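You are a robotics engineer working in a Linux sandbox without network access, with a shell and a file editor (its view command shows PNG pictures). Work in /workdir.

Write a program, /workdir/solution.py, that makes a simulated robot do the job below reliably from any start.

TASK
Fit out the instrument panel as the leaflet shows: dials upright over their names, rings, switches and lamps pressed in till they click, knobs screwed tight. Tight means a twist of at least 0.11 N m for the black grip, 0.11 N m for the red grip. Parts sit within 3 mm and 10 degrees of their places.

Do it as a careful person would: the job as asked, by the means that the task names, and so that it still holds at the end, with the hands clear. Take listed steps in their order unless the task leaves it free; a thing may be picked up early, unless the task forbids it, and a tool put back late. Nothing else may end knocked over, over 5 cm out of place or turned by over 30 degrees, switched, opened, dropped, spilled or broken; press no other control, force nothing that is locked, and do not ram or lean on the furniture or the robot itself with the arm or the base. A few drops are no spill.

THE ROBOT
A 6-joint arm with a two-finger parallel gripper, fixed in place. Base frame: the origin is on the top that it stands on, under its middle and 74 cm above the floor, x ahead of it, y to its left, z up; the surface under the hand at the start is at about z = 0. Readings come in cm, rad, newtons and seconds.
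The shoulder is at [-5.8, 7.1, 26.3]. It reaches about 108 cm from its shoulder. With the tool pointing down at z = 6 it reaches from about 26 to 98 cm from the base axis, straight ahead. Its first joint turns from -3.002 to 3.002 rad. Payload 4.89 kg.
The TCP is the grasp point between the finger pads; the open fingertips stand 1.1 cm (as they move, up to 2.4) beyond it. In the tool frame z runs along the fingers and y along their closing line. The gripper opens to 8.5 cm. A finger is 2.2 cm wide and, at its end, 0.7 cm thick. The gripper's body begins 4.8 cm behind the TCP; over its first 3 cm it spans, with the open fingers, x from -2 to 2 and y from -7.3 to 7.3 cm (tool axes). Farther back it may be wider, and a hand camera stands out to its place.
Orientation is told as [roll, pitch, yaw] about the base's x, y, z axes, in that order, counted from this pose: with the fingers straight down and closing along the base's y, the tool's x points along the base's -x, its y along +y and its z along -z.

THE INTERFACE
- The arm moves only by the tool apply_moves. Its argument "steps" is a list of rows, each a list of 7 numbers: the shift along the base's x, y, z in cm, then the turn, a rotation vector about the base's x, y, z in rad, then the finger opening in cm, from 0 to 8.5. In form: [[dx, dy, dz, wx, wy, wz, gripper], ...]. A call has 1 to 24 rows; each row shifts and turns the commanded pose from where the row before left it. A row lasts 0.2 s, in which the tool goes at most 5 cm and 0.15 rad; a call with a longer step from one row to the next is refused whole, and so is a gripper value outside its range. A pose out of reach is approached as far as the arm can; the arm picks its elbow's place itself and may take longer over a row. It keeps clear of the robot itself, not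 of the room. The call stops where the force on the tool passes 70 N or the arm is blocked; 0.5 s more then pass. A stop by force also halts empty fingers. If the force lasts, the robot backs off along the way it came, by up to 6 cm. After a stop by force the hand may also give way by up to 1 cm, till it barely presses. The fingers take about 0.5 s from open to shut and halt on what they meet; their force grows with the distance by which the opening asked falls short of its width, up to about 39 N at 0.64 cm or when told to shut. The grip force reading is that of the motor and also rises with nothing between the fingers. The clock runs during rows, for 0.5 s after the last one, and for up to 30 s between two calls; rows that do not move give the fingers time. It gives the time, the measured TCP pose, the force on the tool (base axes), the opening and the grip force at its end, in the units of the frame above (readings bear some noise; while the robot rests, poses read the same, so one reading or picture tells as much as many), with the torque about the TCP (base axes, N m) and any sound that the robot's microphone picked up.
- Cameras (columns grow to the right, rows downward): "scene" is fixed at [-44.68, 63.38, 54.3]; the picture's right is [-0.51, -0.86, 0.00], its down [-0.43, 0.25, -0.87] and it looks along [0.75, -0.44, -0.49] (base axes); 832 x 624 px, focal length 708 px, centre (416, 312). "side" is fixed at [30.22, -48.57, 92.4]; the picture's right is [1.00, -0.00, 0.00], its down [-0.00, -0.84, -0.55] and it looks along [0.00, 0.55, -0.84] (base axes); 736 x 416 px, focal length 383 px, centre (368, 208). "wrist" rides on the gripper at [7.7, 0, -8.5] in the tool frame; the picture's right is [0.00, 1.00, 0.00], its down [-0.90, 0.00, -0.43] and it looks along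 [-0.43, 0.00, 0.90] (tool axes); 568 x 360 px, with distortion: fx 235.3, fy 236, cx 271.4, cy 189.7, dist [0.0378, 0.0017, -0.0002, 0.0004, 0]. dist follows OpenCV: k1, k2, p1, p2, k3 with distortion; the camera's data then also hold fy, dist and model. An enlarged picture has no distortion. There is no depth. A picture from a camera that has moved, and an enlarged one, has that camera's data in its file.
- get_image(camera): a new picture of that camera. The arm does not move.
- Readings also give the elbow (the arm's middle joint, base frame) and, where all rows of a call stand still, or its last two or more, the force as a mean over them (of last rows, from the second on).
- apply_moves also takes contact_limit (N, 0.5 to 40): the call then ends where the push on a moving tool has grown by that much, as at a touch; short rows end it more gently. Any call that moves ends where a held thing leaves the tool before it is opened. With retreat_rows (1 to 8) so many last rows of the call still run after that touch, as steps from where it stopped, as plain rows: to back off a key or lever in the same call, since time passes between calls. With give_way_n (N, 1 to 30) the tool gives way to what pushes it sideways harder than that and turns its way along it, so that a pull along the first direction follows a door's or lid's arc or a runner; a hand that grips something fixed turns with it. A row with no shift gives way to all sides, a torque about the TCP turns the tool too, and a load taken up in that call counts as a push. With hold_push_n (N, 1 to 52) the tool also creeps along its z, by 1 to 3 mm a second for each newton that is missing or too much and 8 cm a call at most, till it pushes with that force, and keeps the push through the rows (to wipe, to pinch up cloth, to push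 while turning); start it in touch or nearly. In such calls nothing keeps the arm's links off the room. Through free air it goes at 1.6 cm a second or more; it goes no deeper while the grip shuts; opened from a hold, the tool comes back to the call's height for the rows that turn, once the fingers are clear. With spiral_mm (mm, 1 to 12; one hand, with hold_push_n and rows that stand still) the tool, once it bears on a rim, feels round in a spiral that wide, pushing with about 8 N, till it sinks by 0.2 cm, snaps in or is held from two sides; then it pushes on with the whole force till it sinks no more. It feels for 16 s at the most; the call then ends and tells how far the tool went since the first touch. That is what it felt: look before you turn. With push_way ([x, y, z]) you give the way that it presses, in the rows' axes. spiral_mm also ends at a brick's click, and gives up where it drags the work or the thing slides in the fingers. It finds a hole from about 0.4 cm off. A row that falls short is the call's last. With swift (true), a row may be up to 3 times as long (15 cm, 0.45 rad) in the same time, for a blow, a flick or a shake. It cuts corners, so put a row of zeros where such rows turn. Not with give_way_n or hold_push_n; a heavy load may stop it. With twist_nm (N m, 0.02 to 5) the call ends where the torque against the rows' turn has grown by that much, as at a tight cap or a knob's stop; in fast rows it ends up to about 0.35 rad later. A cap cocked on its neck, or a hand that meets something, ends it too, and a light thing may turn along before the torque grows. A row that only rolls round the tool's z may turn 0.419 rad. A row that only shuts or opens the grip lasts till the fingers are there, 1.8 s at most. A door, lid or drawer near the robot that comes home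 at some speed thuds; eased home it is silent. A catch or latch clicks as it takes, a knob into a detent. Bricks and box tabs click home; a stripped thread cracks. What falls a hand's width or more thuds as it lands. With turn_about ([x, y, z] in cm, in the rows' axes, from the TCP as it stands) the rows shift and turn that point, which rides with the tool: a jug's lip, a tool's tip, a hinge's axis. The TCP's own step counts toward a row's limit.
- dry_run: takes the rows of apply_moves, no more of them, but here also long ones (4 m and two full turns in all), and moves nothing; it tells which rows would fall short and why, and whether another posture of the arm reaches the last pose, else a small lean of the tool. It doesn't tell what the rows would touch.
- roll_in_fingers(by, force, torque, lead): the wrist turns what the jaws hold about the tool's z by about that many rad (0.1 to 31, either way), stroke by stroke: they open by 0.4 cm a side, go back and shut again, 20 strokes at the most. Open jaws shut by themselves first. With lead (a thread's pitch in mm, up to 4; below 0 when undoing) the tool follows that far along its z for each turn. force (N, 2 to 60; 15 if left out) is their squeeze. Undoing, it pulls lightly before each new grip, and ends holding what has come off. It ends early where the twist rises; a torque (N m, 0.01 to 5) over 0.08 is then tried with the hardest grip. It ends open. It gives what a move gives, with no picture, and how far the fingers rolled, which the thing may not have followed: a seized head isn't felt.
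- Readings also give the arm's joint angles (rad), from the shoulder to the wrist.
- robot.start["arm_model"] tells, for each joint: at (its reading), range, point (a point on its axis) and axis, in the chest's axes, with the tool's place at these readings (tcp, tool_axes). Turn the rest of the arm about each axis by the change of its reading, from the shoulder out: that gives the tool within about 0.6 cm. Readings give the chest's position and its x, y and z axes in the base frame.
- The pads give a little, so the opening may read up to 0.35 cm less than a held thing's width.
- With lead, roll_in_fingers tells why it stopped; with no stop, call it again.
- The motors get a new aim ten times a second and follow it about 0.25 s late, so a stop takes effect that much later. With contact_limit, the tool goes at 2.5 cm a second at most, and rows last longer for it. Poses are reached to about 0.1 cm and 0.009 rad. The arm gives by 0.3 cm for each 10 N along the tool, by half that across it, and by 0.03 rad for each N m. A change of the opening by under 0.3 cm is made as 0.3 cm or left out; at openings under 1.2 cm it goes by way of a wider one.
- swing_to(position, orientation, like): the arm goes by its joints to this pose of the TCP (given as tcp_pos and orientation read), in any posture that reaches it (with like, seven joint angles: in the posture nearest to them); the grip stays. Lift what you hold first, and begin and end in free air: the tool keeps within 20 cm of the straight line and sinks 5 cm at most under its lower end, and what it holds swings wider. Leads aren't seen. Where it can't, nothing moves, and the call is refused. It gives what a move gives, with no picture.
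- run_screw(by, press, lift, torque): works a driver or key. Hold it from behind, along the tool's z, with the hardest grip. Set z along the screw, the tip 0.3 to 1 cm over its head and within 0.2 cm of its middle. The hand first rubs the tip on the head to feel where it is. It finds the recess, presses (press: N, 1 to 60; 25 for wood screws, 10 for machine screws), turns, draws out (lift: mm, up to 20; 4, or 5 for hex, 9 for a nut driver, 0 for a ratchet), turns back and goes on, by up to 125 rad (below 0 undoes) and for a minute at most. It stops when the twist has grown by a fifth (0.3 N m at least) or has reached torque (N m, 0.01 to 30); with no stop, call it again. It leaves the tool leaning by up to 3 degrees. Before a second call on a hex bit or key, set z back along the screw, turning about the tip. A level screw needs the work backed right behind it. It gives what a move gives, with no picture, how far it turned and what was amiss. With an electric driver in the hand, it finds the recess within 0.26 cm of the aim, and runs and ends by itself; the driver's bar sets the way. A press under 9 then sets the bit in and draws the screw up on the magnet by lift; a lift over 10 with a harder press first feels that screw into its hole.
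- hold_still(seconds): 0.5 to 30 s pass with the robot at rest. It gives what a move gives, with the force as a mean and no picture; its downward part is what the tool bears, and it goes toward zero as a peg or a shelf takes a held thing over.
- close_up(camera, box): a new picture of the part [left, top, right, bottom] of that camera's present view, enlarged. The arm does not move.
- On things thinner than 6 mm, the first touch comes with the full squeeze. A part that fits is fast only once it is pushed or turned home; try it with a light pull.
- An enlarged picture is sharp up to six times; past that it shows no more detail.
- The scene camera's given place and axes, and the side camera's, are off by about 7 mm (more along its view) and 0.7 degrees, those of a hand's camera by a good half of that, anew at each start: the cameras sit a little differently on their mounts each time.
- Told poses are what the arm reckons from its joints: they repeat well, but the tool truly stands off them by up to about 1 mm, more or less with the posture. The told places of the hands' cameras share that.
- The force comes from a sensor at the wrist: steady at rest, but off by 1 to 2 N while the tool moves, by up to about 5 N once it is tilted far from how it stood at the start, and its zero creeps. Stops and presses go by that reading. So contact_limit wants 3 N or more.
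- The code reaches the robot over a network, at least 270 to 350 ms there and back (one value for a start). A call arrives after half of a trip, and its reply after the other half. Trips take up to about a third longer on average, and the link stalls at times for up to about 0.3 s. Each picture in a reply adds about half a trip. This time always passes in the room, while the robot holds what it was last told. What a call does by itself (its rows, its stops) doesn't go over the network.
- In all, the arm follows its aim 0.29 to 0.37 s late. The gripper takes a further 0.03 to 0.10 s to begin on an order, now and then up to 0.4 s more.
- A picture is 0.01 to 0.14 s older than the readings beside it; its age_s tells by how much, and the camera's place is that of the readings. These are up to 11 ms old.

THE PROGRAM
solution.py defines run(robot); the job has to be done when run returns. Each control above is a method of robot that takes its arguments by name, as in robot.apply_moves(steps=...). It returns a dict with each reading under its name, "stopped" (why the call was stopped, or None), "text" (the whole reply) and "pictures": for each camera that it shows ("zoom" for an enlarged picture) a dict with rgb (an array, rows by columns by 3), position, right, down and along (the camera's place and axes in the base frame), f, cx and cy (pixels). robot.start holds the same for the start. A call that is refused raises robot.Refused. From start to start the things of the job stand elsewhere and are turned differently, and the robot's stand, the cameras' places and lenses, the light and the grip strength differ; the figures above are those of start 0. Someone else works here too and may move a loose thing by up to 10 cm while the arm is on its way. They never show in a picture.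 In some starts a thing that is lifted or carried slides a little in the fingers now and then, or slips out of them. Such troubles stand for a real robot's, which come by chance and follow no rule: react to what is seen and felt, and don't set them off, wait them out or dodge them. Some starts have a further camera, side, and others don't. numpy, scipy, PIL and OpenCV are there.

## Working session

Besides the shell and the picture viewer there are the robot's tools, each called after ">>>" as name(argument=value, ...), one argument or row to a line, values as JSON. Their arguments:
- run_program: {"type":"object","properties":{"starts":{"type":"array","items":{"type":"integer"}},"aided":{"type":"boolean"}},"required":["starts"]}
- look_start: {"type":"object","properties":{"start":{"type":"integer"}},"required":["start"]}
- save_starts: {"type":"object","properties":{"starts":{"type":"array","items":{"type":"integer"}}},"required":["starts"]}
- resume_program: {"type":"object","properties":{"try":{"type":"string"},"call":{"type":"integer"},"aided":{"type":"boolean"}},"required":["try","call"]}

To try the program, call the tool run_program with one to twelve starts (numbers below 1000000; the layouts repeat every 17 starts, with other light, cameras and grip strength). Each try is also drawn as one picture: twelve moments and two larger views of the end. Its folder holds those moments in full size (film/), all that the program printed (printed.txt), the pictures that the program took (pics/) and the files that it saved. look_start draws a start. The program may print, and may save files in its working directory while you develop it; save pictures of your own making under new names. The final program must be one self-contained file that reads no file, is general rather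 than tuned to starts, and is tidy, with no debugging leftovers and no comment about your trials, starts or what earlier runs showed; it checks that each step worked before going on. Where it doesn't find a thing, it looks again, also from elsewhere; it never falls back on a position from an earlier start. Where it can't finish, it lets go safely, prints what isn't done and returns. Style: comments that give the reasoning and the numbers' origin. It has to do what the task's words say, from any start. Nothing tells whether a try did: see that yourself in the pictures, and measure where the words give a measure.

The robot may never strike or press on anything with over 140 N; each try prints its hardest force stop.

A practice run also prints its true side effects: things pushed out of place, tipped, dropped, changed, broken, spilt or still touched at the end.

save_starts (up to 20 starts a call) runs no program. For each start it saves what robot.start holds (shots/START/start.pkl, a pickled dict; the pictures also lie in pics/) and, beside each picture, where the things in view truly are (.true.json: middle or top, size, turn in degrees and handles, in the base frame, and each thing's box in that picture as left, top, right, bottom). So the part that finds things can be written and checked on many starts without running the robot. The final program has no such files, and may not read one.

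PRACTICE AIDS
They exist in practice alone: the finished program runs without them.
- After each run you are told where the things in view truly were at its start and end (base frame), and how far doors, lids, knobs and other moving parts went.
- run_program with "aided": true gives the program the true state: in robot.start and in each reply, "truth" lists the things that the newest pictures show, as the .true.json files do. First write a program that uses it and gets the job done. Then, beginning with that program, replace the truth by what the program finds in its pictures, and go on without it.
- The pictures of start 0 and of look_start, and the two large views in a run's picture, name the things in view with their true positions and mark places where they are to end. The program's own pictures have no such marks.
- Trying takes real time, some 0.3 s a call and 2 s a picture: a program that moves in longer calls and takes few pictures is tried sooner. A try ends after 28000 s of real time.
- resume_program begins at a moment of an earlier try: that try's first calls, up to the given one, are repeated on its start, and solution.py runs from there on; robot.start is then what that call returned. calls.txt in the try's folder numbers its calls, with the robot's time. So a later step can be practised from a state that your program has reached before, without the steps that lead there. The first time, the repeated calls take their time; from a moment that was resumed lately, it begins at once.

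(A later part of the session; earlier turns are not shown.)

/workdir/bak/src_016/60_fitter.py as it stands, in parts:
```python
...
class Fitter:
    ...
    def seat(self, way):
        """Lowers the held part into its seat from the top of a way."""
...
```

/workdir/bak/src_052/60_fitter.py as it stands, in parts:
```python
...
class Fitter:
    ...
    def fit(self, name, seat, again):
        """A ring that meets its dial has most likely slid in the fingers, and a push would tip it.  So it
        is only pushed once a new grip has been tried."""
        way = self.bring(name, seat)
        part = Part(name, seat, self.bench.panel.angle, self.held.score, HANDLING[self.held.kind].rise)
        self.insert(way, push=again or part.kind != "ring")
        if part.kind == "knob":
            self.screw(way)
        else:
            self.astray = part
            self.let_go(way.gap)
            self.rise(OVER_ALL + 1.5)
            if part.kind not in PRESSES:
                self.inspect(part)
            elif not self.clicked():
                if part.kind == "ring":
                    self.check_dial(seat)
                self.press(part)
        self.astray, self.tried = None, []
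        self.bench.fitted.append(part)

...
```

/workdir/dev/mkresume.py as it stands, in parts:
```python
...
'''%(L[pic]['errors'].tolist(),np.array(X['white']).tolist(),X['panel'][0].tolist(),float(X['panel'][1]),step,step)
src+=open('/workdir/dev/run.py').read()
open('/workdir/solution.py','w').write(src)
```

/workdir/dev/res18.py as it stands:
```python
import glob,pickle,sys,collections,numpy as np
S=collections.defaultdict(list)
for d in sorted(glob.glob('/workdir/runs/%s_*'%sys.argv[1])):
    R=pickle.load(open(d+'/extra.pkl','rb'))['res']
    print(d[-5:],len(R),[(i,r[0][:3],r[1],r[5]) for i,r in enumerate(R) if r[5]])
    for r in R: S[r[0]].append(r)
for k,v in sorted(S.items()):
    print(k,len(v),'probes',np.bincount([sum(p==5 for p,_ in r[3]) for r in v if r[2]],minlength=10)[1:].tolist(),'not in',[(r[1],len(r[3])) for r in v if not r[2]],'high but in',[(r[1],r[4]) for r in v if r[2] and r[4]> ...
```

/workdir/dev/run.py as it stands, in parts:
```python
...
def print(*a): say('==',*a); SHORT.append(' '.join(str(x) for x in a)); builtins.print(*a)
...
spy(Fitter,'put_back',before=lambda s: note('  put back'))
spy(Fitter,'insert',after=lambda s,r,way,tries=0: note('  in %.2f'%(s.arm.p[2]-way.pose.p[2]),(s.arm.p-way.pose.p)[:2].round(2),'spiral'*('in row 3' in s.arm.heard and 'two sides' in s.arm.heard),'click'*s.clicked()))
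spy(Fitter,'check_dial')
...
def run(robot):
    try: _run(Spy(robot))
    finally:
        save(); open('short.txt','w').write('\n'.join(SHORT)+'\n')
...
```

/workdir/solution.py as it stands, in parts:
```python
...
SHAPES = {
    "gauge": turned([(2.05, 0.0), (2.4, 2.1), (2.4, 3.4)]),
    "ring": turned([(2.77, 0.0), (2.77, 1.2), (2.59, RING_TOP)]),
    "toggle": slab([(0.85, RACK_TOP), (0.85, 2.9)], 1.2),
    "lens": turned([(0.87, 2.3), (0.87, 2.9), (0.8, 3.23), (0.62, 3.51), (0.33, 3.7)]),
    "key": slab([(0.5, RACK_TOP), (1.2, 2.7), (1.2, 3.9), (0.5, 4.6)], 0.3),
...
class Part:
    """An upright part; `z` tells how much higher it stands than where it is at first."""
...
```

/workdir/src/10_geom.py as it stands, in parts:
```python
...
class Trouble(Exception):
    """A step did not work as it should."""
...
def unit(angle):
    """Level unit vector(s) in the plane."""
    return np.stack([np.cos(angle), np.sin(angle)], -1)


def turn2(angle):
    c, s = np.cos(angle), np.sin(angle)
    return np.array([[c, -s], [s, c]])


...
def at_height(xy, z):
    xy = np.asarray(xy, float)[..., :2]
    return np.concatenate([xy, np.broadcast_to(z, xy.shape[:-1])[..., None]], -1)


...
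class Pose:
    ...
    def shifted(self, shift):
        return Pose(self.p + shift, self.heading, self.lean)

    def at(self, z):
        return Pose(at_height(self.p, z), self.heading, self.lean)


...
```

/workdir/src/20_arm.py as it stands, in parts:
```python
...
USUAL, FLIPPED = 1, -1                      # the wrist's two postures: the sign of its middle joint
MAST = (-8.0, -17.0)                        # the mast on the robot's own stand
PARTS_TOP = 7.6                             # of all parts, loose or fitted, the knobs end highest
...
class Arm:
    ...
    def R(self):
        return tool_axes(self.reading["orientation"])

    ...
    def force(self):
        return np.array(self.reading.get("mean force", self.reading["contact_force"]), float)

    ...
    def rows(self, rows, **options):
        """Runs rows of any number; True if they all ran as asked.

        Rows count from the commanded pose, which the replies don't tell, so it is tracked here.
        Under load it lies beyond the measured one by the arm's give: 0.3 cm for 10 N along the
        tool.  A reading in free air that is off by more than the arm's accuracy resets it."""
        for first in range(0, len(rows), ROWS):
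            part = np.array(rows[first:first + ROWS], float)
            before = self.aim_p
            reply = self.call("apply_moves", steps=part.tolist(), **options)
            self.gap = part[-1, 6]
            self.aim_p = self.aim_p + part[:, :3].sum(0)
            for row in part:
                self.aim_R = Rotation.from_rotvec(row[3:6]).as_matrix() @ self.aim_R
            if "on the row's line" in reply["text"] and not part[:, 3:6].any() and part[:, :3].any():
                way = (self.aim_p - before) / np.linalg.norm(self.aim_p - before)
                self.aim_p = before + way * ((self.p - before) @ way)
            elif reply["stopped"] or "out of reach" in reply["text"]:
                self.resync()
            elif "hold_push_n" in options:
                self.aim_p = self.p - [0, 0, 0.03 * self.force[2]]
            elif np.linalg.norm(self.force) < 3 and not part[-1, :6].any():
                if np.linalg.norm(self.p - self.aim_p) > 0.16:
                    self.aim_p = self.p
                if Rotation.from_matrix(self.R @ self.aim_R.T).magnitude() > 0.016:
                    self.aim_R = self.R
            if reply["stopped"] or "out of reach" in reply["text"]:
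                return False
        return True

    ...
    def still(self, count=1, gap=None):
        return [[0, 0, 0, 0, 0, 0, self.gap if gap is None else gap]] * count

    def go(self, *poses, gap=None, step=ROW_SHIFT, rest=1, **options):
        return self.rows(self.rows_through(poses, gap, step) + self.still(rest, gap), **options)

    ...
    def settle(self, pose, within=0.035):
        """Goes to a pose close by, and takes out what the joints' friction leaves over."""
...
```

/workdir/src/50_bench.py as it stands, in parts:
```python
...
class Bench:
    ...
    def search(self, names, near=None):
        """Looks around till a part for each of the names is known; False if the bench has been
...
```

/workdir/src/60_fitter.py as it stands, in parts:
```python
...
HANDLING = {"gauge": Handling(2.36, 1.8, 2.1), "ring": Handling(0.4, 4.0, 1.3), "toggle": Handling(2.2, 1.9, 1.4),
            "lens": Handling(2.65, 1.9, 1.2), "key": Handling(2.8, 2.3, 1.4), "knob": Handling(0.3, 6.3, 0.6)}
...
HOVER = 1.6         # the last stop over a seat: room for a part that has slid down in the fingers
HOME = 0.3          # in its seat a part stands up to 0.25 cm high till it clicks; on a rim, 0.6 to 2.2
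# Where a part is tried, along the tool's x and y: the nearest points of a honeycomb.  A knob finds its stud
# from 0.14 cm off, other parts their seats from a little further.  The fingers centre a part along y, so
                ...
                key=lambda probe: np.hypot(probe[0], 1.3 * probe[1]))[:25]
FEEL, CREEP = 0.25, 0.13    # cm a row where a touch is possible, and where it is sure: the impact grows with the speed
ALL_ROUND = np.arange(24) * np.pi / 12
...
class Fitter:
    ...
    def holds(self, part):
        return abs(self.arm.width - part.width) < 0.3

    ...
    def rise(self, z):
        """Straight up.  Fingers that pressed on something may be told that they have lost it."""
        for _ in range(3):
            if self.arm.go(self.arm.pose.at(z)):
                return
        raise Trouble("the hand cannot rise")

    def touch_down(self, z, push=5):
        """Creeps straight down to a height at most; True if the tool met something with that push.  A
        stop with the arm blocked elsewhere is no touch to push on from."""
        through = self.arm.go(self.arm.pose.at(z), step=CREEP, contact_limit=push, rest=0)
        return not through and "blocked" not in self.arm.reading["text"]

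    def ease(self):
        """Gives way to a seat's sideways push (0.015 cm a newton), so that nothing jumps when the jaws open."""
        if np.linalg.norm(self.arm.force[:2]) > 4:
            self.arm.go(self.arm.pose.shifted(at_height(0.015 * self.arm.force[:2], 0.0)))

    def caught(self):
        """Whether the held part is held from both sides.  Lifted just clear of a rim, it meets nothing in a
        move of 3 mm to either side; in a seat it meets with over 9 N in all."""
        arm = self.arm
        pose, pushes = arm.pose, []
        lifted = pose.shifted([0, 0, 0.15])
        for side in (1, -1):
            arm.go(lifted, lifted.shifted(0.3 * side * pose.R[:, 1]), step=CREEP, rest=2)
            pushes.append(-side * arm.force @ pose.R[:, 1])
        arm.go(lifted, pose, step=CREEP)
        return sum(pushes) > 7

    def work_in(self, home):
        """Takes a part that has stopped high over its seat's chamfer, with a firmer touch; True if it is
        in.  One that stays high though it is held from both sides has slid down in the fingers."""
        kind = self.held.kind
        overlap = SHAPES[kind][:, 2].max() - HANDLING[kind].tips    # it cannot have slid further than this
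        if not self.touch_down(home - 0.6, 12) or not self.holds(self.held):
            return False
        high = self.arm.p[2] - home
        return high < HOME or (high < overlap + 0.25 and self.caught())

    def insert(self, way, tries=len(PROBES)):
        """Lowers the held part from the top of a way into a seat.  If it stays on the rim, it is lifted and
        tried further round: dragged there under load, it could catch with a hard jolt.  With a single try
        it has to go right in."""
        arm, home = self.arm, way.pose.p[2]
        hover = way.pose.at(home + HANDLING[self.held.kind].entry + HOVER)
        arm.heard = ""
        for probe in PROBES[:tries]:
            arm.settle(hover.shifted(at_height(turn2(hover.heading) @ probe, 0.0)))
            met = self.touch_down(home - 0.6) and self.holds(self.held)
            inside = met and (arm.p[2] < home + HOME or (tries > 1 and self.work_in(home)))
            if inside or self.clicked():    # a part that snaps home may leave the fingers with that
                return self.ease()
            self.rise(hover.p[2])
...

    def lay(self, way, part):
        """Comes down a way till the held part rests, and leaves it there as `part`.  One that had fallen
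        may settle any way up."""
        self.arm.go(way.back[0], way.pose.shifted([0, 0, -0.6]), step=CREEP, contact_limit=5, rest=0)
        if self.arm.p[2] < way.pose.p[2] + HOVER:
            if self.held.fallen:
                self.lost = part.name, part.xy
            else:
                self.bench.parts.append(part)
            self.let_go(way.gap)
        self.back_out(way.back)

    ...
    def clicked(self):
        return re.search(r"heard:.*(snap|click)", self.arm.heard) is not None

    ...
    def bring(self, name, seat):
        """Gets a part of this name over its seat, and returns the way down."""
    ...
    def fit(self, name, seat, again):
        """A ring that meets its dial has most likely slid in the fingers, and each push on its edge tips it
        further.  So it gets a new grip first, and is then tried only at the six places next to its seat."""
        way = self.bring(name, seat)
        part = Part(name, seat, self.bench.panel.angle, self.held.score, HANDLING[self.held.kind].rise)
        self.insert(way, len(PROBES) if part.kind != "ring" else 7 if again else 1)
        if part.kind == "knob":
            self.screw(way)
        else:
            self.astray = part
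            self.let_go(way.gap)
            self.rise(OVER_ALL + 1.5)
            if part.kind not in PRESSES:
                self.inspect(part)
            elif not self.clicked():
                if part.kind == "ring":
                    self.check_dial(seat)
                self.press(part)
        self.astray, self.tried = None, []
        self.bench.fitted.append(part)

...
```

```bash
cd /workdir && cat src/*.py > solution.py && python3 dev/res18.py 057 | cut -c1-600; grep -c "passed its limit" runs/057_*/trace.txt; grep -h "T ('ring" runs/057_*/short.txt | cut -c1-200; grep -h "rolled\|!! screw" runs/057_*/short.txt | cut -c1-100 | grep -v "24\.\d*, ''" | head -40
```

```text
12035 27 [(13, 'len', [-0.38, -0.13], [77]), (14, 'len', [0.0, 0.43], [85, 70])]
12036 24 [(14, 'len', [-0.26, 0.4], [70, 70])]
12037 28 []
12044 27 []
12051 29 [(14, 'len', [-0.27, -0.1], [70]), (18, 'len', [0.42, 0.11], [70])]
gauge 30 probes [13, 4, 4, 2, 2, 1, 2, 1, 0, 0, 0, 1] not in [] high but in [([-0.0, -0.28], 0.61), ([-0.15, 0.46], 0.65)] spikes []
key 20 probes [2, 0, 1, 3, 2, 1, 1, 0, 0, 0, 1, 1, 1, 1, 1, 0, 0, 1, 0, 0, 0, 1] not in [([0.14, -0.47], 75), ([0.39, -0.12], 75), ([-0.02, -0.47], 75)] high but in [([-0.14, 0.29], 0.57), ([0.15, -0.38], 0.57)] spikes []
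knob 26 probes [0, 1, 5, 0, 2, 0, 3, 0, 1, 1, 1, 1, 0, 3, 2, 2, 0, 2] not in [([-0.13, -0.09], 75), ([0.34, 0.3], 75)] high but in [([-0.24, 0.16], 0.65), ([-0.21, -0.3], 0.66), ([0.04, 0.37], 0.55), ([-0.12, 0.16], 0.59), ([-0.17, 0.07], 0.69), ([-0.04, 0.15], 0.66), ([-0.1, -0.39], 0.59), ([0.01, 0.35], 0.56), ([-0.41, 0.07], 0.53), ([-0.34, 0.09], 0.57), ([0.37, -0.33], 0.5), ([-0.15, -0.35], 0.49), ([-0.39, -0.28], 0.48), ([-0.35, 0.0], 0.48)] spikes []
lens 28 probes [4, 2, 0, 2, 2, 1, 1, 0, 2, 0, 3, 0, 2, 1, 2, 0, 0, 0, 0, 0, 0, 0, 0, 0, 1] not in [([-0.38, -0.13], 73), ([-0.36, -0.12], 75), ([-0.15, -0.06], 75), ([-0.35, 0.21], 75), ([-0.39, -0.25], 75)] high but in [([0.25, 0.11], 0.48)] spikes [70, 70, 70, 70, 70, 77, 85]
ring 15 probes [7, 2, 1, 2, 2, 0, 0, 0, 0] not in [([-0.12, -0.18], 9)] high but in [] spikes []
toggle 16 probes [5, 5, 1, 2, 2, 0, 0, 0, 1] not in [] high but in [] spikes []
runs/057_start12035/trace.txt:3
runs/057_start12036/trace.txt:2
runs/057_start12037/trace.txt:0
runs/057_start12044/trace.txt:2
runs/057_start12051/trace.txt:2
  T ('ring', [0.1, -0.18], True, [(5, 1.21), (12, 1.18), ('c', 0), (5, 1.24), (12, 1.14), ('c', 0), (5, 1.22), (12, 1.17), ('c', 0), (5, 0.09)], 0.09, [], False, [-0.04, -0.01])
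  T ('ring', [-0.12, -0.18], False, [(5, 1.22), (12, 1.2), ('c', 0), (5, 1.25), (12, 1.25), (5, 1.24), (12, 1.23), ('c', 0), (5, 0.95)], 2.87, [], False, [-0.24, -0.08])
  T ('ring', [0.16, 0.03], True, [(5, 0.28)], 0.28, [], False, [0.03, 0.04])
  T ('ring', [0.18, -0.01], True, [(5, 0.28)], 0.24, [], False, [0.04, 0.02])
  T ('ring', [-0.02, -0.15], True, [(5, 0.3)], 0.3, [], False, [-0.01, 0.01])
  T ('ring', [-0.21, 0.1], True, [(5, 0.16)], 0.16, [], False, [-0.11, 0.06])
  T ('ring', [0.26, 0.08], True, [(5, 0.47), (12, 0.16)], 0.16, [], False, [-0.08, 0.17])
  T ('ring', [0.29, -0.06], True, [(5, 1.14), (12, -0.14)], -0.14, [], False, [0.05, 0.35])
  T ('ring', [-0.24, 0.14], True, [(5, 1.19), (12, 1.14), ('c', 0), (5, 1.16), (12, 1.14), ('c', 0), (5, 0.11)], 0.11, [], False, [-0.04, -0.03])
  T ('ring', [0.08, 0.19], True, [(5, 1.19), (12, 1.17), ('c', 0), (5, 1.21), (12, 1.16), ('c', 0), (5, 1.22), (12, 1.1), ('c', 0), (5, 1.17), (12, 1.13), ('c', 0), (5, 0.08)], 0.08, [], False, [-0.01
  T ('ring', [0.18, -0.02], True, [(5, 0.26)], 0.26, [], False, [-0.05, -0.02])
  T ('ring', [0.06, 0.15], True, [(5, 1.2), (12, 1.18), ('c', 0), (5, 0.71), (12, 0.11)], 0.12, [], False, [-0.0, -0.09])
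  T ('ring', [-0.15, 0.19], True, [(5, 1.19), (12, 1.17), ('c', 0), (5, 1.17), (12, 1.13), ('c', 0), (5, 1.21), (12, 1.17), ('c', 0), (5, 1.16), (12, 1.16), ('c', 0), (5, 0.26)], 0.26, [], False, [0.0
  T ('ring', [0.17, -0.21], True, [(5, 1.21), (12, 1.2), ('c', 0), (5, 1.23), (12, 1.21), ('c', 0), (5, 1.21), (12, 1.21), ('c', 0), (5, 0.15)], 0.15, [], False, [-0.01, -0.03])
  T ('ring', [0.07, -0.17], True, [(5, 1.22), (12, 1.15), ('c', 0), (5, 1.19), (12, 0.06)], 0.06, [], False, [0.06, -0.08])
  rolled (6.283, '') 9.48
  rolled (15.882, '') 8.53
  rolled (15.708, '') 8.24
  rolled (0.803, 'stopped: the twist at the wrist rose to the torque asked for') 8.20
  rolled (6.283, '') 9.38
  rolled (17.104, '') 8.48
  rolled (14.382, 'stopped: the twist at the wrist rose to the torque asked for') 8.13
  rolled (0.0, 'stopped: the jaws are shut, and hold nothing') 11.21
  rolled (0.0, 'stopped: the jaws are shut, and hold nothing') 10.66
  rolled (6.283, '') 9.46
  rolled (18.675, '') 8.59
  rolled (13.509, 'stopped: the twist at the wrist rose to the torque asked for') 8.33
  rolled (0.0, 'stopped: the jaws are shut, and hold nothing') 11.14
  rolled (0.0, 'stopped: the jaws are shut, and hold nothing') 10.68
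  rolled (0.0, 'stopped: the jaws are shut, and hold nothing') 11.10
  rolled (0.0, 'stopped: the jaws are shut, and hold nothing') 10.67
  rolled (0.0, 'stopped: the jaws are shut, and hold nothing') 11.18
  rolled (0.0, 'stopped: the jaws are shut, and hold nothing') 10.69
  rolled (0.0, 'stopped: the grip shut on nothing') 10.72
  rolled (0.0, 'stopped: the jaws are shut, and hold nothing') 9.31
  rolled (6.283, '') 9.33
  rolled (16.581, '') 8.51
  rolled (14.748, 'stopped: the twist at the wrist rose to the torque asked for') 8.14
  rolled (6.283, '') 9.27
  rolled (16.057, '') 8.51
  rolled (15.708, '') 8.18
  rolled (0.489, 'stopped: the twist at the wrist rose to the torque asked for') 8.16grep: warning: stray \ before d
```

```bash
cd /workdir && python3 - <<'E'
import glob,re
for f in sorted(glob.glob('/workdir/runs/057_*/trace.txt')):
    L=open(f).read().split('\n')
    for i,l in enumerate(L):
        m=re.search(r'passed its limit at (\d+)',l)
        if m:
            j=i
            while not L[j].startswith('#'): j-=1
            print(f.split('/')[-2][-5:],m.group(1),L[j].split()[2],L[j].split('gap')[1],L[j].split(' p ')[1][:22],l[:30])
E
grep -h "T ('lens" runs/057_*/short.txt | sed "s/(12, /|/g; s/(5, //g; s/('c', 0)//g; s/[(),]//g; s/  */ /g" | cut -c1-190; echo; grep -h "T ('lens" runs/054_*/short.txt | sed "s/(12, /|/g; s/(5, //g; s/[(),]//g; s/  */ /g" | cut -c1-150 | tail -22
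```

```text
12035 77 g/touch_down  1.8 39.2 {'contact_limit': 12} [26.6, 19.7, 7.5] o [0     >> stopped in row 14: the 
12035 85 g/touch_down  1.8 33.8 {'contact_limit': 5} [33.72, 14.03, 7.9] o      >> stopped in row 17: the 
12035 70 g/touch_down  1.75 33.3 {'contact_limit': 5} [33.65, 13.91, 7.82] o     >> stopped in row 17: the 
12036 70 g/touch_down  1.84 38.3 {'contact_limit': 5} [33.63, 13.37, 7.24] o     >> stopped in row 22: the 
12036 70 g/touch_down  1.87 37.6 {'contact_limit': 5} [33.84, 13.52, 7.18] o     >> stopped in row 23: the 
12044 70 g/rise  5.38 32.8  [35.87, 21.56, 6.79] o     >> stopped in row 2: the f
12044 70 g/touch_down  1.76 34.1 {'contact_limit': 5} [27.31, 19.94, 7.52] o     >> stopped in row 21: the 
12051 70 g/touch_down  1.83 34.6 {'contact_limit': 12} [27.7, 19.59, 7.85] o      >> stopped in row 4: the f
12051 70 g/touch_down  1.83 38.0 {'contact_limit': 5} [34.09, 13.72, 7.83] o     >> stopped in row 17: the 
 T 'lens' [0.21 0.3] True [2.74 |2.74 2.76 |2.75 2.72 |2.7 2.71 |2.72 2.69 |2.68 2.6 |2.57 2.61 |2.6 2.64 |2.6 2.63 |2.6 1.11 |1.08 1.05 |0.91 2.45 |2.34 0.84 |0.37 'c' 1] 0.36 [] False [0.6
 T 'lens' [0.25 0.11] True [0.92 |0.9 1.0 |0.99 0.88 |0.87 0.98 |0.98 0.92 |0.93 0.97 |0.96 0.93 |0.9 0.98 |0.97 0.96 |0.95 0.87 |0.86 0.79 |0.75 0.95 |0.94 0.65 |0.44 'c' 1] 0.48 [] False [
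 T 'lens' [-0.38 -0.13] False [0.99 |0.99 1.02 |0.95 0.94 |0.93 0.93 |0.93 0.91 |0.91 0.91 |0.9 0.91 |0.89 0.87 |0.86 0.89 |0.87 0.84 |0.84 0.86 |0.85 0.84 |0.81 0.82 |0.8 0.78 |0.75 0.72 |0
 T 'lens' [0.0 0.43] True [1.17 |1.17 1.14 |1.11 1.09 |1.09 1.07 |1.07 1.07 |1.05 1.09 |1.06 0.99 |0.99 1.01 |0.96 0.91 |0.91 0.92 |0.92 0.97 |1.0 0.93 |0.92 0.91 |0.91 0.91 |0.91 -0.18] -0.
 T 'lens' [0.08 0.13] True [0.62 |-0.18] -0.18 [] False [0.07 0.03]
 T 'lens' [0.0 -0.48] True [0.89 |0.89 0.94 |0.98 0.92 |0.91 0.91 |0.91 0.93 |0.91 0.92 |0.92 0.92 |0.92 0.91 |0.91 0.94 |0.91 0.93 |0.94 0.93 |0.91 0.91 |0.92 0.9 |0.9 0.37 |-0.28] -0.28 []
 T 'lens' [0.32 0.29] True [1.2 |1.17 1.17 |1.2 1.12 |1.08 1.09 |1.11 0.91 |-0.09] -0.09 [] True [0.03 0.1]
 T 'lens' [-0.36 -0.12] False [1.23 |1.23 1.21 |1.23 1.19 |1.2 1.19 |1.17 1.22 |1.22 1.14 |1.15 1.18 |1.2 1.18 |1.17 1.19 |1.17 1.04 |1.04 1.14 |1.14 1.17 |1.18 0.99 |0.99 1.13 |1.1 1.1 |1.1
 T 'lens' [-0.15 -0.06] False [1.0 |0.99 1.03 |1.0 0.95 |0.96 1.0 |0.99 0.96 |0.98 0.96 |0.97 0.93 |0.93 0.93 |0.93 0.94 |0.93 0.92 |0.92 0.9 |0.89 0.89 |0.86 0.88 |0.83 0.82 |0.73 0.71 |0.6
 T 'lens' [-0.26 0.4] True [0.46 |0.42 0.42 |0.43 0.43 |0.38 0.34 |0.34 0.33 |0.33 0.31 |0.39 0.27] 0.27 [70 70] False [-0.15 0.1]
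 T 'lens' [-0.14 -0.08] True [0.55 |0.1] 0.1 [] False [-0.07 -0.1]
 T 'lens' [-0.18 -0.07] True [0.12] 0.12 [] False [-0.1 -0.07]
 T 'lens' [-0.15 0.24] True [0.94 |0.12] 0.12 [] False [-0.11 -0.01]
 T 'lens' [-0.02 0.23] True [1.22 |1.22 1.2 |1.19 1.19 |1.19 1.2 |1.2 0.12] 0.12 [] False [-0.03 -0.08]
 T 'lens' [0.31 0.22] True [1.17 |1.18 1.18 |1.19 1.19 |1.19 1.18 |1.18 1.19 |1.18 1.18 |1.18 1.18 |1.18 1.18 |1.18 0.11] 0.11 [] False [-0.02 -0.01]
 T 'lens' [0.19 0.11] True [1.17 |1.17 0.1] 0.1 [] False [-0.03 -0.03]
 T 'lens' [0.28 -0.01] True [1.17 |1.15 0.08] 0.08 [] False [-0.0 0.04]
 T 'lens' [-0.35 0.21] False [1.18 |1.16 1.16 |1.15 1.11 |1.12 1.16 |1.12 1.11 |1.09 1.14 |1.13 1.06 |1.06 1.12 |1.12 1.09 |1.08 1.08 |1.07 0.99 |0.99 1.07 |1.06 0.99 |0.99 1.05 |1.05 1.03 |
 T 'lens' [-0.06 0.3] True [0.97 |0.98 0.95 |0.95 0.93 |0.92 0.94 |0.93 0.91 |0.91 0.92 |0.88 0.88 |0.82 0.81 |0.69 0.69 |0.59 0.59 |0.48 0.46 |0.29] 0.29 [] False [0.37 0.08]
 T 'lens' [-0.17 0.28] True [1.17 |1.14 1.13 |1.13 1.15 |1.16 1.13 |1.13 1.13 |1.13 1.16 |1.1 1.03 |1.03 1.11 |1.11 1.07 |1.08 1.1 |1.1 0.27] 0.27 [] False [0.21 -0.02]
 T 'lens' [-0.39 -0.25] False [1.08 |1.08 1.07 |1.08 1.04 |1.05 1.06 |1.05 1.05 |1.05 0.98 |0.98 1.04 |1.03 1.03 |1.02 1.03 |1.02 0.91 |0.91 1.0 |0.99 0.98 |0.98 0.89 |0.89 0.97 |0.97 0.97 |
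 T 'lens' [0.3 0.4] True [0.89 |0.88 0.9 |0.9 0.88 |0.87 0.87 |0.85 0.87 |0.87 0.87 |0.85 0.81 |0.8 0.82 |0.78 0.78 |0.69 0.66 |0.57 0.57 |0.45 0.44 |0.47 0.41 |0.41 0.43 |0.4 0.31 |0.25] 0.
 T 'lens' [-0.22 0.24] True [1.21 |1.21 1.18 |1.18 1.15 |1.15 1.16 |1.14 1.09 |1.08 1.13 |1.12 1.04 |1.03 1.1 |1.04 1.0 |0.99 1.01 |1.02 0.86 |-0.11] -0.11 [] False [0.05 0.08]
 T 'lens' [-0.27 -0.1] True [1.0 |0.96 0.92 |0.89 0.89 |0.88 0.88 |0.87 0.9 |0.88 0.85 |0.85 0.9 |0.85 0.87 |0.84 0.86 |0.83 0.7 |0.69 0.74 |0.72 0.79 |0.78 0.65 |0.65 0.77 |0.74 0.74 |0.74 
 T 'lens' [-0.18 0.18] True [0.46 |0.44 0.46 |0.44 0.41 |0.39 0.38 |0.35 0.36 |0.32 0.26] 0.26 [] False [-0.22 0.21]
 T 'lens' [0.08 -0.28] True [1.18 |1.18 1.2 |1.16 1.19 |1.2 0.1] 0.1 [] False [-0.01 -0.01]
 T 'lens' [0.21 -0.45] True [1.18 |1.16 1.13 |1.11 1.12 |1.09 0.94 |0.04] 0.03 [] False [0.02 -0.08]
 T 'lens' [0.42 0.11] True [1.1 |1.08 1.06 |1.06 1.08 |1.07 1.07 |1.06 1.06 |0.78 1.0 |0.96 0.97 |0.95 0.94 |0.94 0.11] 0.11 [70] False [0.09 -0.09]

 T 'lens' [-0.04 -0.33] False [1.2 |1.2 1.19 |1.19 1.21 |1.21 1.19 |1.19 1.23 |1.23 1.2 |1.2 1.19 |1.19 1.19 |1.19 1.21 |1.21] 2.79 [] False [0.37 -0.
 T 'lens' [-0.23 -0.02] True [0.93 |-0.01] -0.01 [] True [-0.1 0.06]
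 T 'lens' [0.13 -0.1] True [1.14 |1.14 1.16 |1.16 1.15 |1.15 1.12 |1.11 1.09 |1.09 0.03] 0.03 [] False [0.02 0.15]
 T 'lens' [-0.15 0.08] True [0.78 |-0.11] -0.11 [] True [0.01 0.08]
 T 'lens' [0.19 0.1] True [1.17 |1.17 1.16 |1.16 0.94 |0.8] 0.82 [] False [-0.03 0.07]
 T 'lens' [-0.1 -0.44] True [1.17 |1.17 1.14 |1.14 1.15 |1.15 0.87 |0.09] 0.09 [] False [-0.04 -0.03]
 T 'lens' [0.43 0.07] True [1.16 |1.16 1.16 |1.16 0.72 |0.1] 0.1 [] False [-0.0 0.03]
 T 'lens' [-0.05 0.14] True [0.97 |0.11] 0.11 [] False [-0.01 0.02]
 T 'lens' [-0.06 -0.46] True [1.19 |1.19 1.19 |1.19 1.2 |1.2 0.91 |0.11] 0.11 [] False [-0.06 -0.07]
 T 'lens' [0.06 -0.17] True [0.33] 0.33 [] False [-0.02 -0.06]
 T 'lens' [-0.23 -0.3] True [1.2 |1.2 1.03 |0.17] 0.2 [] False [-0.06 -0.08]
 T 'lens' [-0.32 -0.04] True [1.19 |1.19 0.16] 0.16 [] False [-0.03 -0.06]
 T 'lens' [0.13 0.15] True [0.97 |0.12] 0.12 [] False [-0.02 -0.07]
 T 'lens' [0.32 0.11] True [1.24 |1.23 1.23 |1.23 0.16] 0.16 [] False [0.02 -0.01]
 T 'lens' [-0.37 0.33] False [1.22 |1.22 1.22 |1.22 1.19 |1.19 1.21 |1.21 1.21 |1.21 1.2 |1.2 1.2 |1.2 1.19 |1.19 1.2 |1.2] 2.79 [] False [1.12 -0.32]
 T 'lens' [-0.26 -0.26] True [1.18 |1.18 1.21 |1.21 1.2 |1.2 0.12] 0.12 [] False [0.07 -0.03]
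 T 'lens' [-0.21 0.44] True [1.19 |1.19 1.2 |1.19 1.21 |1.21 1.18 |1.18 1.18 |1.18 1.18 |1.18 0.49 |0.13] 0.13 [] False [-0.08 -0.05]
 T 'lens' [0.38 0.13] True [1.19 |1.19 1.19 |1.19 0.1] 0.1 [] False [-0.06 -0.03]
 T 'lens' [0.11 0.27] True [0.98 |0.11] 0.11 [] False [-0.1 -0.04]
 T 'lens' [0.49 0.03] True [1.2 |1.2 1.21 |1.21 0.73 |0.15] 0.15 [] False [-0.06 0.06]
 T 'lens' [-0.04 -0.16] True [0.68 |-0.0] 0.0 [] True [-0.06 -0.04]
 T 'lens' [-0.22 0.21] True [1.03 |0.01] 0.01 [] True [-0.05 0.01]
```

```bash
cd /workdir && python3 - <<'E'
p='src/60_fitter.py'
s=open(p).read()
a=s.index('    def ease(self):'); b=s.index('    def lay(self, way, part):')
new='''    def ease(self):
        """Gives way to the push on the tool, down to about 3 N, so that nothing jumps when the jaws open."""
        push = self.arm.force
        if np.linalg.norm(push) > 4:
            self.arm.go(self.arm.pose.shifted(GIVE * push * (1 - 3 / np.linalg.norm(push))))

    def caught(self):
        """Whether the held part is held from both sides.  A move of 3 mm to either side meets with
        over 9 N in all in a seat, and with 4 N of friction at most on a rim."""
        arm = self.arm
        pose, pushes = arm.pose, []
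        for side in (1, -1):
            arm.go(pose.shifted(0.3 * side * pose.R[:, 1]), step=CREEP, rest=2)
            pushes.append(-side * arm.force @ pose.R[:, 1])
        arm.go(pose)
        return sum(pushes) > 7

    def work_in(self, home, spiral):
        """Takes a part that has stopped high over its seat's chamfer with a firmer touch, or on to the hole
        with a spiral; True if it is in.  One that stays high though it is held from both sides has slid down
        in the fingers."""
        arm, kind = self.arm, self.held.kind
        overlap = SHAPES[kind][:, 2].max() - HANDLING[kind].tips    # it cannot have slid further than this
        if not self.touch_down(home - 0.6, 12):
            return False
        if spiral and arm.p[2] > home + HOME and self.holds(self.held):
            arm.rows(arm.still(5), hold_push_n=10, push_way=[0, 0, -1], spiral_mm=5)
            self.ease()
        high = arm.p[2] - home
        return self.holds(self.held) and (high < HOME or (high < overlap + 0.25 and self.caught()))

    def insert(self, way, insist=True):
        """Lowers the held part from the top of a way into a seat.  If it stays on the rim, it is lifted and
        tried all round.  The spiral comes last, since a part that is dragged under load can catch with a
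        hard jolt; it would tip a ring, and it is the only way for knob and key, whose holes have no chamfer
        to speak of.  Without `insist` the part has to go right in."""
        arm, kind, home = self.arm, self.held.kind, way.pose.p[2]
        hover = way.pose.at(home + HANDLING[kind].entry + HOVER)
        probes = PROBES if insist and kind not in ("knob", "key") else PROBES[:1]
        arm.heard = ""
        for count, probe in enumerate(probes, 1):
            arm.settle(hover.shifted(at_height(turn2(hover.heading) @ probe, 0.0)))
            met = self.touch_down(home - 0.6) and self.holds(self.held)
            inside = met and arm.p[2] < home + HOME
            if met and insist and not inside:
                inside = self.work_in(home, spiral=count == len(probes) and kind != "ring")
            if inside or self.clicked():    # a part that snaps home may leave the fingers with that
                return self.ease()
            self.rise(hover.p[2])
            if not met or not self.holds(self.held):
                break
        raise Trouble("it did not go into its seat")

'''
s=s[:a]+new+s[b:]
a=s.index('# Where a part is tried'); b=s.index('FEEL, CREEP =')
s=s[:a]+'''# Where a part is tried, along the tool's x and y: at its seat, at six places round it, and at its seat again.
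# A chamfer draws it in from about 0.25 cm off.  The fingers centre it along y, so x comes first.
PROBES = [(0, 0), *(0.33 * unit(np.radians([0, 180, 60, 240, 120, 300]))), (0, 0)]
'''+s[b:]
a=s.index('        """A ring that meets its dial'); b=s.index('        if part.kind == "knob":\n            self.screw')
s=s[:a]+'''        """A ring that meets its dial has most likely slid in the fingers, and a push would tip it.  So it
        is only pushed once a new grip has been tried."""
        way = self.bring(name, seat)
        part = Part(name, seat, self.bench.panel.angle, self.held.score, HANDLING[self.held.kind].rise)
        self.insert(way, insist=again or part.kind != "ring")
'''+s[b:]
open(p,'w').write(s)
p='src/20_arm.py'
s=open(p).read()
s=s.replace('''MAST = (-8.0''','''GIVE = np.array([0.015, 0.015, 0.03])       # cm that an upright tool yields to a newton, as stated
MAST = (-8.0''')
s=s.replace('''        Under load it lies beyond the measured one by the arm's give: 0.3 cm for 10 N along the
        tool.  A reading in free air that is off by more than the arm's accuracy resets it."""''','''        Under load it lies beyond the measured one by the arm's give.  A reading in free air that is
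        off by more than the arm's accuracy resets it."""''')
s=s.replace("self.p - [0, 0, 0.03 * self.force[2]]","self.p - [0, 0, GIVE[2] * self.force[2]]")
open(p,'w').write(s)
r=open('dev/run.py').read()
r=r.replace("lambda s,r,way,tries=0:","lambda s,r,way,insist=0:")
open('dev/run.py','w').write(r)
E
grep -n "def unit" -A3 src/10_geom.py; cat dev/exp16.py; cat src/*.py | awk 'length>120'; cat src/*.py dev/devlog.py dev/run.py dev/exp16.py > solution.py; python3 -m py_compile solution.py
```

```text
24:def unit(angle):
25-    """Level unit vector(s) in the plane."""
26-    return np.stack([np.cos(angle), np.sin(angle)], -1)
27-

# practice only: every part but the rings is gripped off its middle along the tool's x, as if it had slid
SLID=set(); RNG=np.random.default_rng(0)
_grip=Fitter.grip
def grip(s,part,pose,way):
    global RNG
    step=s.bench.left[0]
    if not SLID: RNG=np.random.default_rng(int(abs(s.bench.panel.origin[0]*1000)))
    if part.kind!='ring' and not part.z and not part.fallen and step not in SLID:
        SLID.add(step); d=RNG.choice([-1,1])*RNG.uniform(0.15,0.6 if part.kind=='gauge' else 0.45); note('  SLID %.2f'%d)
        s.bench.forget(part)
        pose=pose.shifted(at_height(d*unit(pose.heading),0.0)); part=Part(part.name,part.xy+d*unit(pose.heading),part.angle,part.score)
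    return _grip(s,part,pose,way)
Fitter.grip=grip
```

>>> run_program(
  starts=[12053,12061,12068,12052,12055,12056,12062],
)

```text
start 12053: the program ran to its end; ended at 1624 s after 724 calls; force stops 0; side effects: none; picture: runs/058_start12053/film.png
truly, at the start (base frame, cm): fuel gauge middle [17.8, 33.2, 1.7], turned -15.0 degrees; speed gauge middle [6.8, 28.2, 1.7], turned -63.0 degrees; horizon gauge middle [7.6, 44.9, 1.7], turned -54.0 degrees; altitude gauge middle [-6.5, 31.5, 1.7], turned 14.0 degrees; engine gauge middle [0.2, 38.3, 1.7], turned -49.0 degrees; starter key middle [60.5, 1.1, 2.6], turned -45.0 degrees; bezel ring middle [29.4, -10.7, 0.8], turned -30.0 degrees; bezel ring middle [46.8, -11.3, 0.8], turned -19.0 degrees; bezel ring middle [52.5, -21.3, 0.8], turned -76.0 degrees; bezel ring middle [47.0, 1.6, 0.8], turned -44.0 degrees; bezel ring middle [54.9, -5.8, 0.8], turned -30.0 degrees; toggle middle [12.0, 49.5, 2.6], turned -45.0 degrees; toggle middle [15.2, 46.3, 2.6], turned -45.0 degrees; toggle middle [18.4, 43.1, 2.6], turned -45.0 degrees; red lens middle [63.6, -2.1, 2.4], turned -45.0 degrees; green lens middle [57.3, 4.2, 2.4], turned -45.0 degrees
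truly, at the end (base frame, cm): fuel gauge middle [21.2, 26.5, 3.5], turned -45.0 degrees; speed gauge middle [29.5, 26.4, 3.5], turned -45.0 degrees; horizon gauge middle [35.8, 21.7, 3.5], turned -46.0 degrees; altitude gauge middle [40.6, 15.3, 3.5], turned -45.0 degrees; engine gauge middle [40.5, 7.1, 3.5], turned -44.0 degrees; starter key middle [30.7, 16.6, 4.9], turned -45.0 degrees; bezel ring middle [40.6, 7.1, 4.8], turned 45.0 degrees; bezel ring middle [35.9, 21.7, 4.8], turned -5.0 degrees; bezel ring middle [40.5, 15.3, 4.8], turned -76.0 degrees; bezel ring middle [21.2, 26.4, 4.8], turned 46.0 degrees; bezel ring middle [29.5, 26.4, 4.8], turned 60.0 degrees; toggle middle [24.0, 16.3, 4.5], turned -45.0 degrees; toggle middle [30.4, 9.9, 4.5], turned -45.0 degrees; toggle middle [27.2, 13.1, 4.5], turned -45.0 degrees; red lens middle [27.6, 19.8, 4.3], turned 0.0 degrees; green lens middle [33.9, 13.4, 4.3], turned -45.0 degrees
The panel is fitted out.

start 12061: the program ran to its end; ended at 1599 s after 720 calls; force stops 0; side effects: none; picture: runs/058_start12061/film.png
truly, at the start (base frame, cm): fuel gauge middle [14.4, 34.5, 1.7], turned 2.0 degrees; speed gauge middle [4.2, 18.8, 1.7], turned -105.0 degrees; horizon gauge middle [9.0, 26.5, 1.7], turned -36.0 degrees; altitude gauge middle [-12.1, 33.2, 1.7], turned 26.0 degrees; engine gauge middle [1.3, 35.0, 1.7], turned -65.0 degrees; starter key middle [60.5, 1.0, 2.6], turned -45.0 degrees; bezel ring middle [40.2, -8.5, 0.8], turned -65.0 degrees; bezel ring middle [45.8, -15.7, 0.8], turned -10.0 degrees; bezel ring middle [55.6, -22.1, 0.8], turned -64.0 degrees; bezel ring middle [49.6, 6.5, 0.8], turned -62.0 degrees; bezel ring middle [54.6, -10.1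, 0.8], turned -41.0 degrees; toggle middle [12.0, 49.5, 2.6], turned -45.0 degrees; toggle middle [15.2, 46.3, 2.6], turned -45.0 degrees; toggle middle [18.4, 43.1, 2.6], turned -45.0 degrees; red lens middle [63.6, -2.1, 2.4], turned -45.0 degrees; green lens middle [57.3, 4.2, 2.4], turned -45.0 degrees
truly, at the end (base frame, cm): fuel gauge middle [21.3, 26.4, 3.5], turned -44.0 degrees; speed gauge middle [29.6, 26.4, 3.5], turned -45.0 degrees; horizon gauge middle [35.9, 21.7, 3.5], turned -44.0 degrees; altitude gauge middle [40.6, 15.3, 3.5], turned -45.0 degrees; engine gauge middle [40.6, 7.1, 3.5], turned -44.0 degrees; starter key middle [30.7, 16.7, 4.9], turned -45.0 degrees; bezel ring middle [35.9, 21.7, 4.8], turned 25.0 degrees; bezel ring middle [40.6, 7.1, 4.8], turned 20.0 degrees; bezel ring middle [40.5, 15.3, 4.8], turned 11.0 degrees; bezel ring middle [21.2, 26.4, 4.8], turned 5.0 degrees; bezel ring middle [29.5, 26.4, 4.8], turned -11.0 degrees; toggle middle [24.0, 16.3, 4.5], turned -45.0 degrees; toggle middle [27.2, 13.1, 4.5], turned -45.0 degrees; toggle middle [30.4, 9.9, 4.5], turned -45.0 degrees; red lens middle [27.6, 19.8, 4.3], turned -45.0 degrees; green lens middle [33.9, 13.4, 4.3], turned -36.0 degrees
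The panel is fitted out.

start 12068: the program ran to its end; ended at 1378 s after 630 calls; force stops 0; side effects: none; picture: runs/058_start12068/film.png
truly, at the start (base frame, cm): fuel gauge middle [23.7, 36.5, 1.7], turned -29.0 degrees; speed gauge middle [0.2, 20.2, 1.7], turned -108.0 degrees; horizon gauge middle [11.7, 33.3, 1.7], turned -13.0 degrees; altitude gauge middle [-6.1, 27.7, 1.7], turned -2.0 degrees; engine gauge middle [-0.2, 38.7, 1.7], turned -35.0 degrees; starter key middle [60.5, 1.0, 2.6], turned -45.0 degrees; bezel ring middle [33.8, -12.9, 0.8], turned -50.0 degrees; bezel ring middle [45.3, -16.1, 0.8], turned -53.0 degrees; bezel ring middle [56.3, -18.1, 0.8], turned -64.0 degrees; bezel ring middle [47.6, -1.1, 0.8], turned -52.0 degrees; bezel ring middle [53.6, -8.5, 0.8], turned -37.0 degrees; toggle middle [12.0, 49.5, 2.6], turned -45.0 degrees; toggle middle [15.2, 46.3, 2.6], turned -45.0 degrees; toggle middle [18.4, 43.1, 2.6], turned -45.0 degrees; red lens middle [63.6, -2.1, 2.4], turned -45.0 degrees; green lens middle [57.3, 4.2, 2.4], turned -45.0 degrees
truly, at the end (base frame, cm): fuel gauge middle [21.2, 26.4, 3.5], turned -44.0 degrees; speed gauge middle [29.4, 26.4, 3.5], turned -45.0 degrees; horizon gauge middle [35.8, 21.7, 3.5], turned -45.0 degrees; altitude gauge middle [40.6, 15.3, 3.5], turned -45.0 degrees; engine gauge middle [40.6, 7.0, 3.5], turned -45.0 degrees; starter key middle [30.7, 16.7, 4.9], turned -45.0 degrees; bezel ring middle [40.6, 7.1, 4.8], turned 25.0 degrees; bezel ring middle [35.9, 21.7, 4.8], turned 52.0 degrees; bezel ring middle [40.5, 15.3, 4.8], turned -4.0 degrees; bezel ring middle [21.2, 26.4, 4.8], turned -37.0 degrees; bezel ring middle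 [29.5, 26.4, 4.8], turned 8.0 degrees; toggle middle [24.0, 16.3, 4.5], turned -45.0 degrees; toggle middle [30.4, 9.9, 4.5], turned -45.0 degrees; toggle middle [27.2, 13.1, 4.5], turned -45.0 degrees; red lens middle [27.6, 19.8, 4.3], turned 0.0 degrees; green lens middle [33.9, 13.4, 4.3], turned -60.0 degrees
The panel is fitted out.

start 12052: the program ran to its end; ended at 1817 s after 809 calls; force stops 0; side effects: none; picture: runs/058_start12052/film.png
truly, at the start (base frame, cm): fuel gauge middle [18.7, 33.8, 1.7], turned -28.0 degrees; speed gauge middle [4.7, 17.3, 1.7], turned -77.0 degrees; horizon gauge middle [7.5, 30.1, 1.7], turned -49.0 degrees; altitude gauge middle [-9.9, 32.6, 1.7], turned -3.0 degrees; engine gauge middle [5.2, 41.8, 1.7], turned -85.0 degrees; starter key middle [60.5, 1.0, 2.6], turned -45.0 degrees; bezel ring middle [32.6, -10.2, 0.8], turned -67.0 degrees; bezel ring middle [43.3, -5.9, 0.8], turned -44.0 degrees; bezel ring middle [49.2, -17.6, 0.8], turned -63.0 degrees; bezel ring middle [51.1, 7.2, 0.8], turned -83.0 degrees; bezel ring middle [57.5, -5.1, 0.8], turned -49.0 degrees; toggle middle [12.0, 49.5, 2.6], turned -45.0 degrees; toggle middle [15.2, 46.3, 2.6], turned -45.0 degrees; toggle middle [18.4, 43.1, 2.6], turned -45.0 degrees; red lens middle [63.6, -2.1, 2.4], turned -45.0 degrees; green lens middle [57.3, 4.2, 2.4], turned -45.0 degrees
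truly, at the end (base frame, cm): fuel gauge middle [21.3, 26.5, 3.5], turned -45.0 degrees; speed gauge middle [29.5, 26.4, 3.5], turned -45.0 degrees; horizon gauge middle [35.9, 21.7, 3.5], turned -45.0 degrees; altitude gauge middle [40.5, 15.3, 3.5], turned -45.0 degrees; engine gauge middle [40.6, 7.1, 3.5], turned -48.0 degrees; starter key middle [30.7, 16.6, 4.9], turned -45.0 degrees; bezel ring middle [40.6, 7.1, 4.8], turned -22.0 degrees; bezel ring middle [21.2, 26.4, 4.8], turned 31.0 degrees; bezel ring middle [40.5, 15.3, 4.8], turned 12.0 degrees; bezel ring middle [29.5, 26.4, 4.8], turned -24.0 degrees; bezel ring middle [35.9, 21.7, 4.8], turned -19.0 degrees; toggle middle [24.0, 16.3, 4.5], turned -45.0 degrees; toggle middle [27.2, 13.1, 4.5], turned -45.0 degrees; toggle middle [30.4, 9.9, 4.5], turned -45.0 degrees; red lens middle [27.6, 19.8, 4.3], turned 0.0 degrees; green lens middle [33.9, 13.4, 4.3], turned -62.0 degrees
The panel is fitted out.

start 12055: the program ran to its end; ended at 1566 s after 716 calls; force stops 0; side effects: none; picture: runs/058_start12055/film.png
truly, at the start (base frame, cm): fuel gauge middle [25.8, 36.4, 1.7], turned -45.0 degrees; speed gauge middle [16.3, 32.5, 1.7], turned -53.0 degrees; horizon gauge middle [8.9, 28.0, 1.7], turned -22.0 degrees; altitude gauge middle [-7.3, 27.7, 1.7], turned -27.0 degrees; engine gauge middle [6.9, 43.1, 1.7], turned -68.0 degrees; starter key middle [60.5, 1.0, 2.6], turned -45.0 degrees; bezel ring middle [39.3, -7.5, 0.8], turned -44.0 degrees; bezel ring middle [46.8, -10.9, 0.8], turned -50.0 degrees; bezel ring middle [53.8, -16.7, 0.8], turned -38.0 degrees; bezel ring middle [47.4, 4.7, 0.8], turned -54.0 degrees; bezel ring middle [52.6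, -4.2, 0.8], turned -18.0 degrees; toggle middle [12.0, 49.5, 2.6], turned -45.0 degrees; toggle middle [15.2, 46.3, 2.6], turned -45.0 degrees; toggle middle [18.4, 43.1, 2.6], turned -45.0 degrees; red lens middle [63.6, -2.1, 2.4], turned -45.0 degrees; green lens middle [57.3, 4.2, 2.4], turned -45.0 degrees
truly, at the end (base frame, cm): fuel gauge middle [21.2, 26.5, 3.5], turned -44.0 degrees; speed gauge middle [29.5, 26.4, 3.5], turned -41.0 degrees; horizon gauge middle [35.9, 21.7, 3.5], turned -45.0 degrees; altitude gauge middle [40.5, 15.4, 3.5], turned -45.0 degrees; engine gauge middle [40.7, 7.1, 3.5], turned -45.0 degrees; starter key middle [30.8, 16.6, 4.9], turned -45.0 degrees; bezel ring middle [40.6, 7.1, 4.8], turned 2.0 degrees; bezel ring middle [35.9, 21.7, 4.8], turned -33.0 degrees; bezel ring middle [40.5, 15.3, 4.8], turned -12.0 degrees; bezel ring middle [21.2, 26.4, 4.8], turned -39.0 degrees; bezel ring middle [29.5, 26.4, 4.8], turned -4.0 degrees; toggle middle [24.0, 16.3, 4.5], turned -45.0 degrees; toggle middle [30.4, 9.9, 4.5], turned -45.0 degrees; toggle middle [27.2, 13.1, 4.5], turned -45.0 degrees; red lens middle [27.6, 19.8, 4.3], turned -60.0 degrees; green lens middle [33.9, 13.4, 4.3], turned 0.0 degrees
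The panel is fitted out.

start 12056: the program ran to its end; ended at 1541 s after 693 calls; force stops 0; side effects: none; picture: runs/058_start12056/film.png
truly, at the start (base frame, cm): fuel gauge middle [76.3, -28.9, 1.7], turned -153.0 degrees; speed gauge middle [77.0, -11.8, 1.7], turned 164.0 degrees; horizon gauge middle [85.3, -29.4, 1.7], turned 155.0 degrees; altitude gauge middle [98.4, -18.5, 1.7], turned -101.0 degrees; engine gauge middle [89.6, -11.4, 1.7], turned 170.0 degrees; starter key middle [23.0, -38.5, 2.6], turned -180.0 degrees; bezel ring middle [42.2, -8.5, 0.8], turned 145.0 degrees; bezel ring middle [25.2, -10.0, 0.8], turned -148.0 degrees; bezel ring middle [24.8, -20.5, 0.8], turned -143.0 degrees; bezel ring middle [31.0, -30.2, 0.8], turned -175.0 degrees; bezel ring middle [18.0, -30.9, 0.8], turned 159.0 degrees; toggle middle [91.5, -38.5, 2.6], turned -180.0 degrees; toggle middle [87.0, -38.5, 2.6], turned -180.0 degrees; toggle middle [82.5, -38.5, 2.6], turned -180.0 degrees; red lens middle [18.5, -38.5, 2.4], turned -180.0 degrees; green lens middle [27.5, -38.5, 2.4], turned -180.0 degrees
truly, at the end (base frame, cm): fuel gauge middle [68.7, -28.7, 3.5], turned 179.0 degrees; speed gauge middle [62.9, -34.5, 3.5], turned 180.0 degrees; horizon gauge middle [55.0, -35.7, 3.5], turned -180.0 degrees; altitude gauge middle [47.2, -34.5, 3.5], turned -180.0 degrees; engine gauge middle [41.3, -28.7, 3.5], turned 180.0 degrees; starter key middle [54.9, -28.5, 4.9], turned -180.0 degrees; bezel ring middle [62.8, -34.5, 4.8], turned 116.0 degrees; bezel ring middle [41.3, -28.7, 4.8], turned -103.0 degrees; bezel ring middle [47.2, -34.5, 4.8], turned -99.0 degrees; bezel ring middle [68.7, -28.7, 4.8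], turned -100.0 degrees; bezel ring middle [55.0, -35.7, 4.8], turned 173.0 degrees; toggle middle [50.5, -23.5, 4.5], turned -180.0 degrees; toggle middle [55.0, -23.5, 4.5], turned 180.0 degrees; toggle middle [59.5, -23.5, 4.5], turned -180.0 degrees; red lens middle [59.5, -28.5, 4.3], turned -106.0 degrees; green lens middle [50.5, -28.5, 4.3], turned -165.0 degrees
The panel is fitted out.

start 12062: the program ran to its end; ended at 1451 s after 655 calls; force stops 0; side effects: none; picture: runs/058_start12062/film.png
truly, at the start (base frame, cm): fuel gauge middle [18.6, 34.1, 1.7], turned -23.0 degrees; horizon gauge middle [7.3, 23.7, 1.7], turned -49.0 degrees; altitude gauge middle [-9.1, 42.8, 1.7], turned 34.0 degrees; engine gauge middle [6.3, 36.3, 1.7], turned -65.0 degrees; starter key middle [60.5, 1.0, 2.6], turned -45.0 degrees; bezel ring middle [32.8, -9.0, 0.8], turned -65.0 degrees; bezel ring middle [41.5, -20.6, 0.8], turned -16.0 degrees; bezel ring middle [48.3, -13.9, 0.8], turned -43.0 degrees; bezel ring middle [47.1, 3.7, 0.8], turned -80.0 degrees; bezel ring middle [42.5, -5.0, 0.8], turned -44.0 degrees; toggle middle [12.0, 49.5, 2.6], turned -45.0 degrees; toggle middle [15.2, 46.3, 2.6], turned -45.0 degrees; toggle middle [18.4, 43.1, 2.6], turned -45.0 degrees; red lens middle [63.6, -2.1, 2.4], turned -45.0 degrees; green lens middle [57.3, 4.2, 2.4], turned -45.0 degrees; black grip middle [61.7, -10.5, 0.9], turned -38.0 degrees
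truly, at the end (base frame, cm): fuel gauge middle [21.2, 26.4, 3.5], turned -45.0 degrees; speed gauge middle [29.5, 26.4, 3.5], turned -46.0 degrees; horizon gauge middle [35.9, 21.7, 3.5], turned -46.0 degrees; altitude gauge middle [40.5, 15.3, 3.5], turned -44.0 degrees; engine gauge middle [40.6, 7.1, 3.5], turned -45.0 degrees; starter key middle [30.7, 16.7, 4.9], turned -45.0 degrees; bezel ring middle [40.5, 15.3, 4.8], turned 25.0 degrees; bezel ring middle [40.6, 7.1, 4.8], turned 14.0 degrees; bezel ring middle [35.9, 21.7, 4.8], turned -29.0 degrees; bezel ring middle [29.5, 26.4, 4.8], turned -4.0 degrees; bezel ring middle [21.2, 26.4, 4.8], turned 76.0 degrees; toggle middle [24.0, 16.3, 4.5], turned -45.0 degrees; toggle middle [27.2, 13.1, 4.5], turned -45.0 degrees; toggle middle [30.4, 9.9, 4.5], turned -45.0 degrees; red lens middle [27.6, 19.8, 4.3], turned -45.0 degrees; green lens middle [33.9, 13.4, 4.3], turned -15.0 degrees
The panel is fitted out.
```

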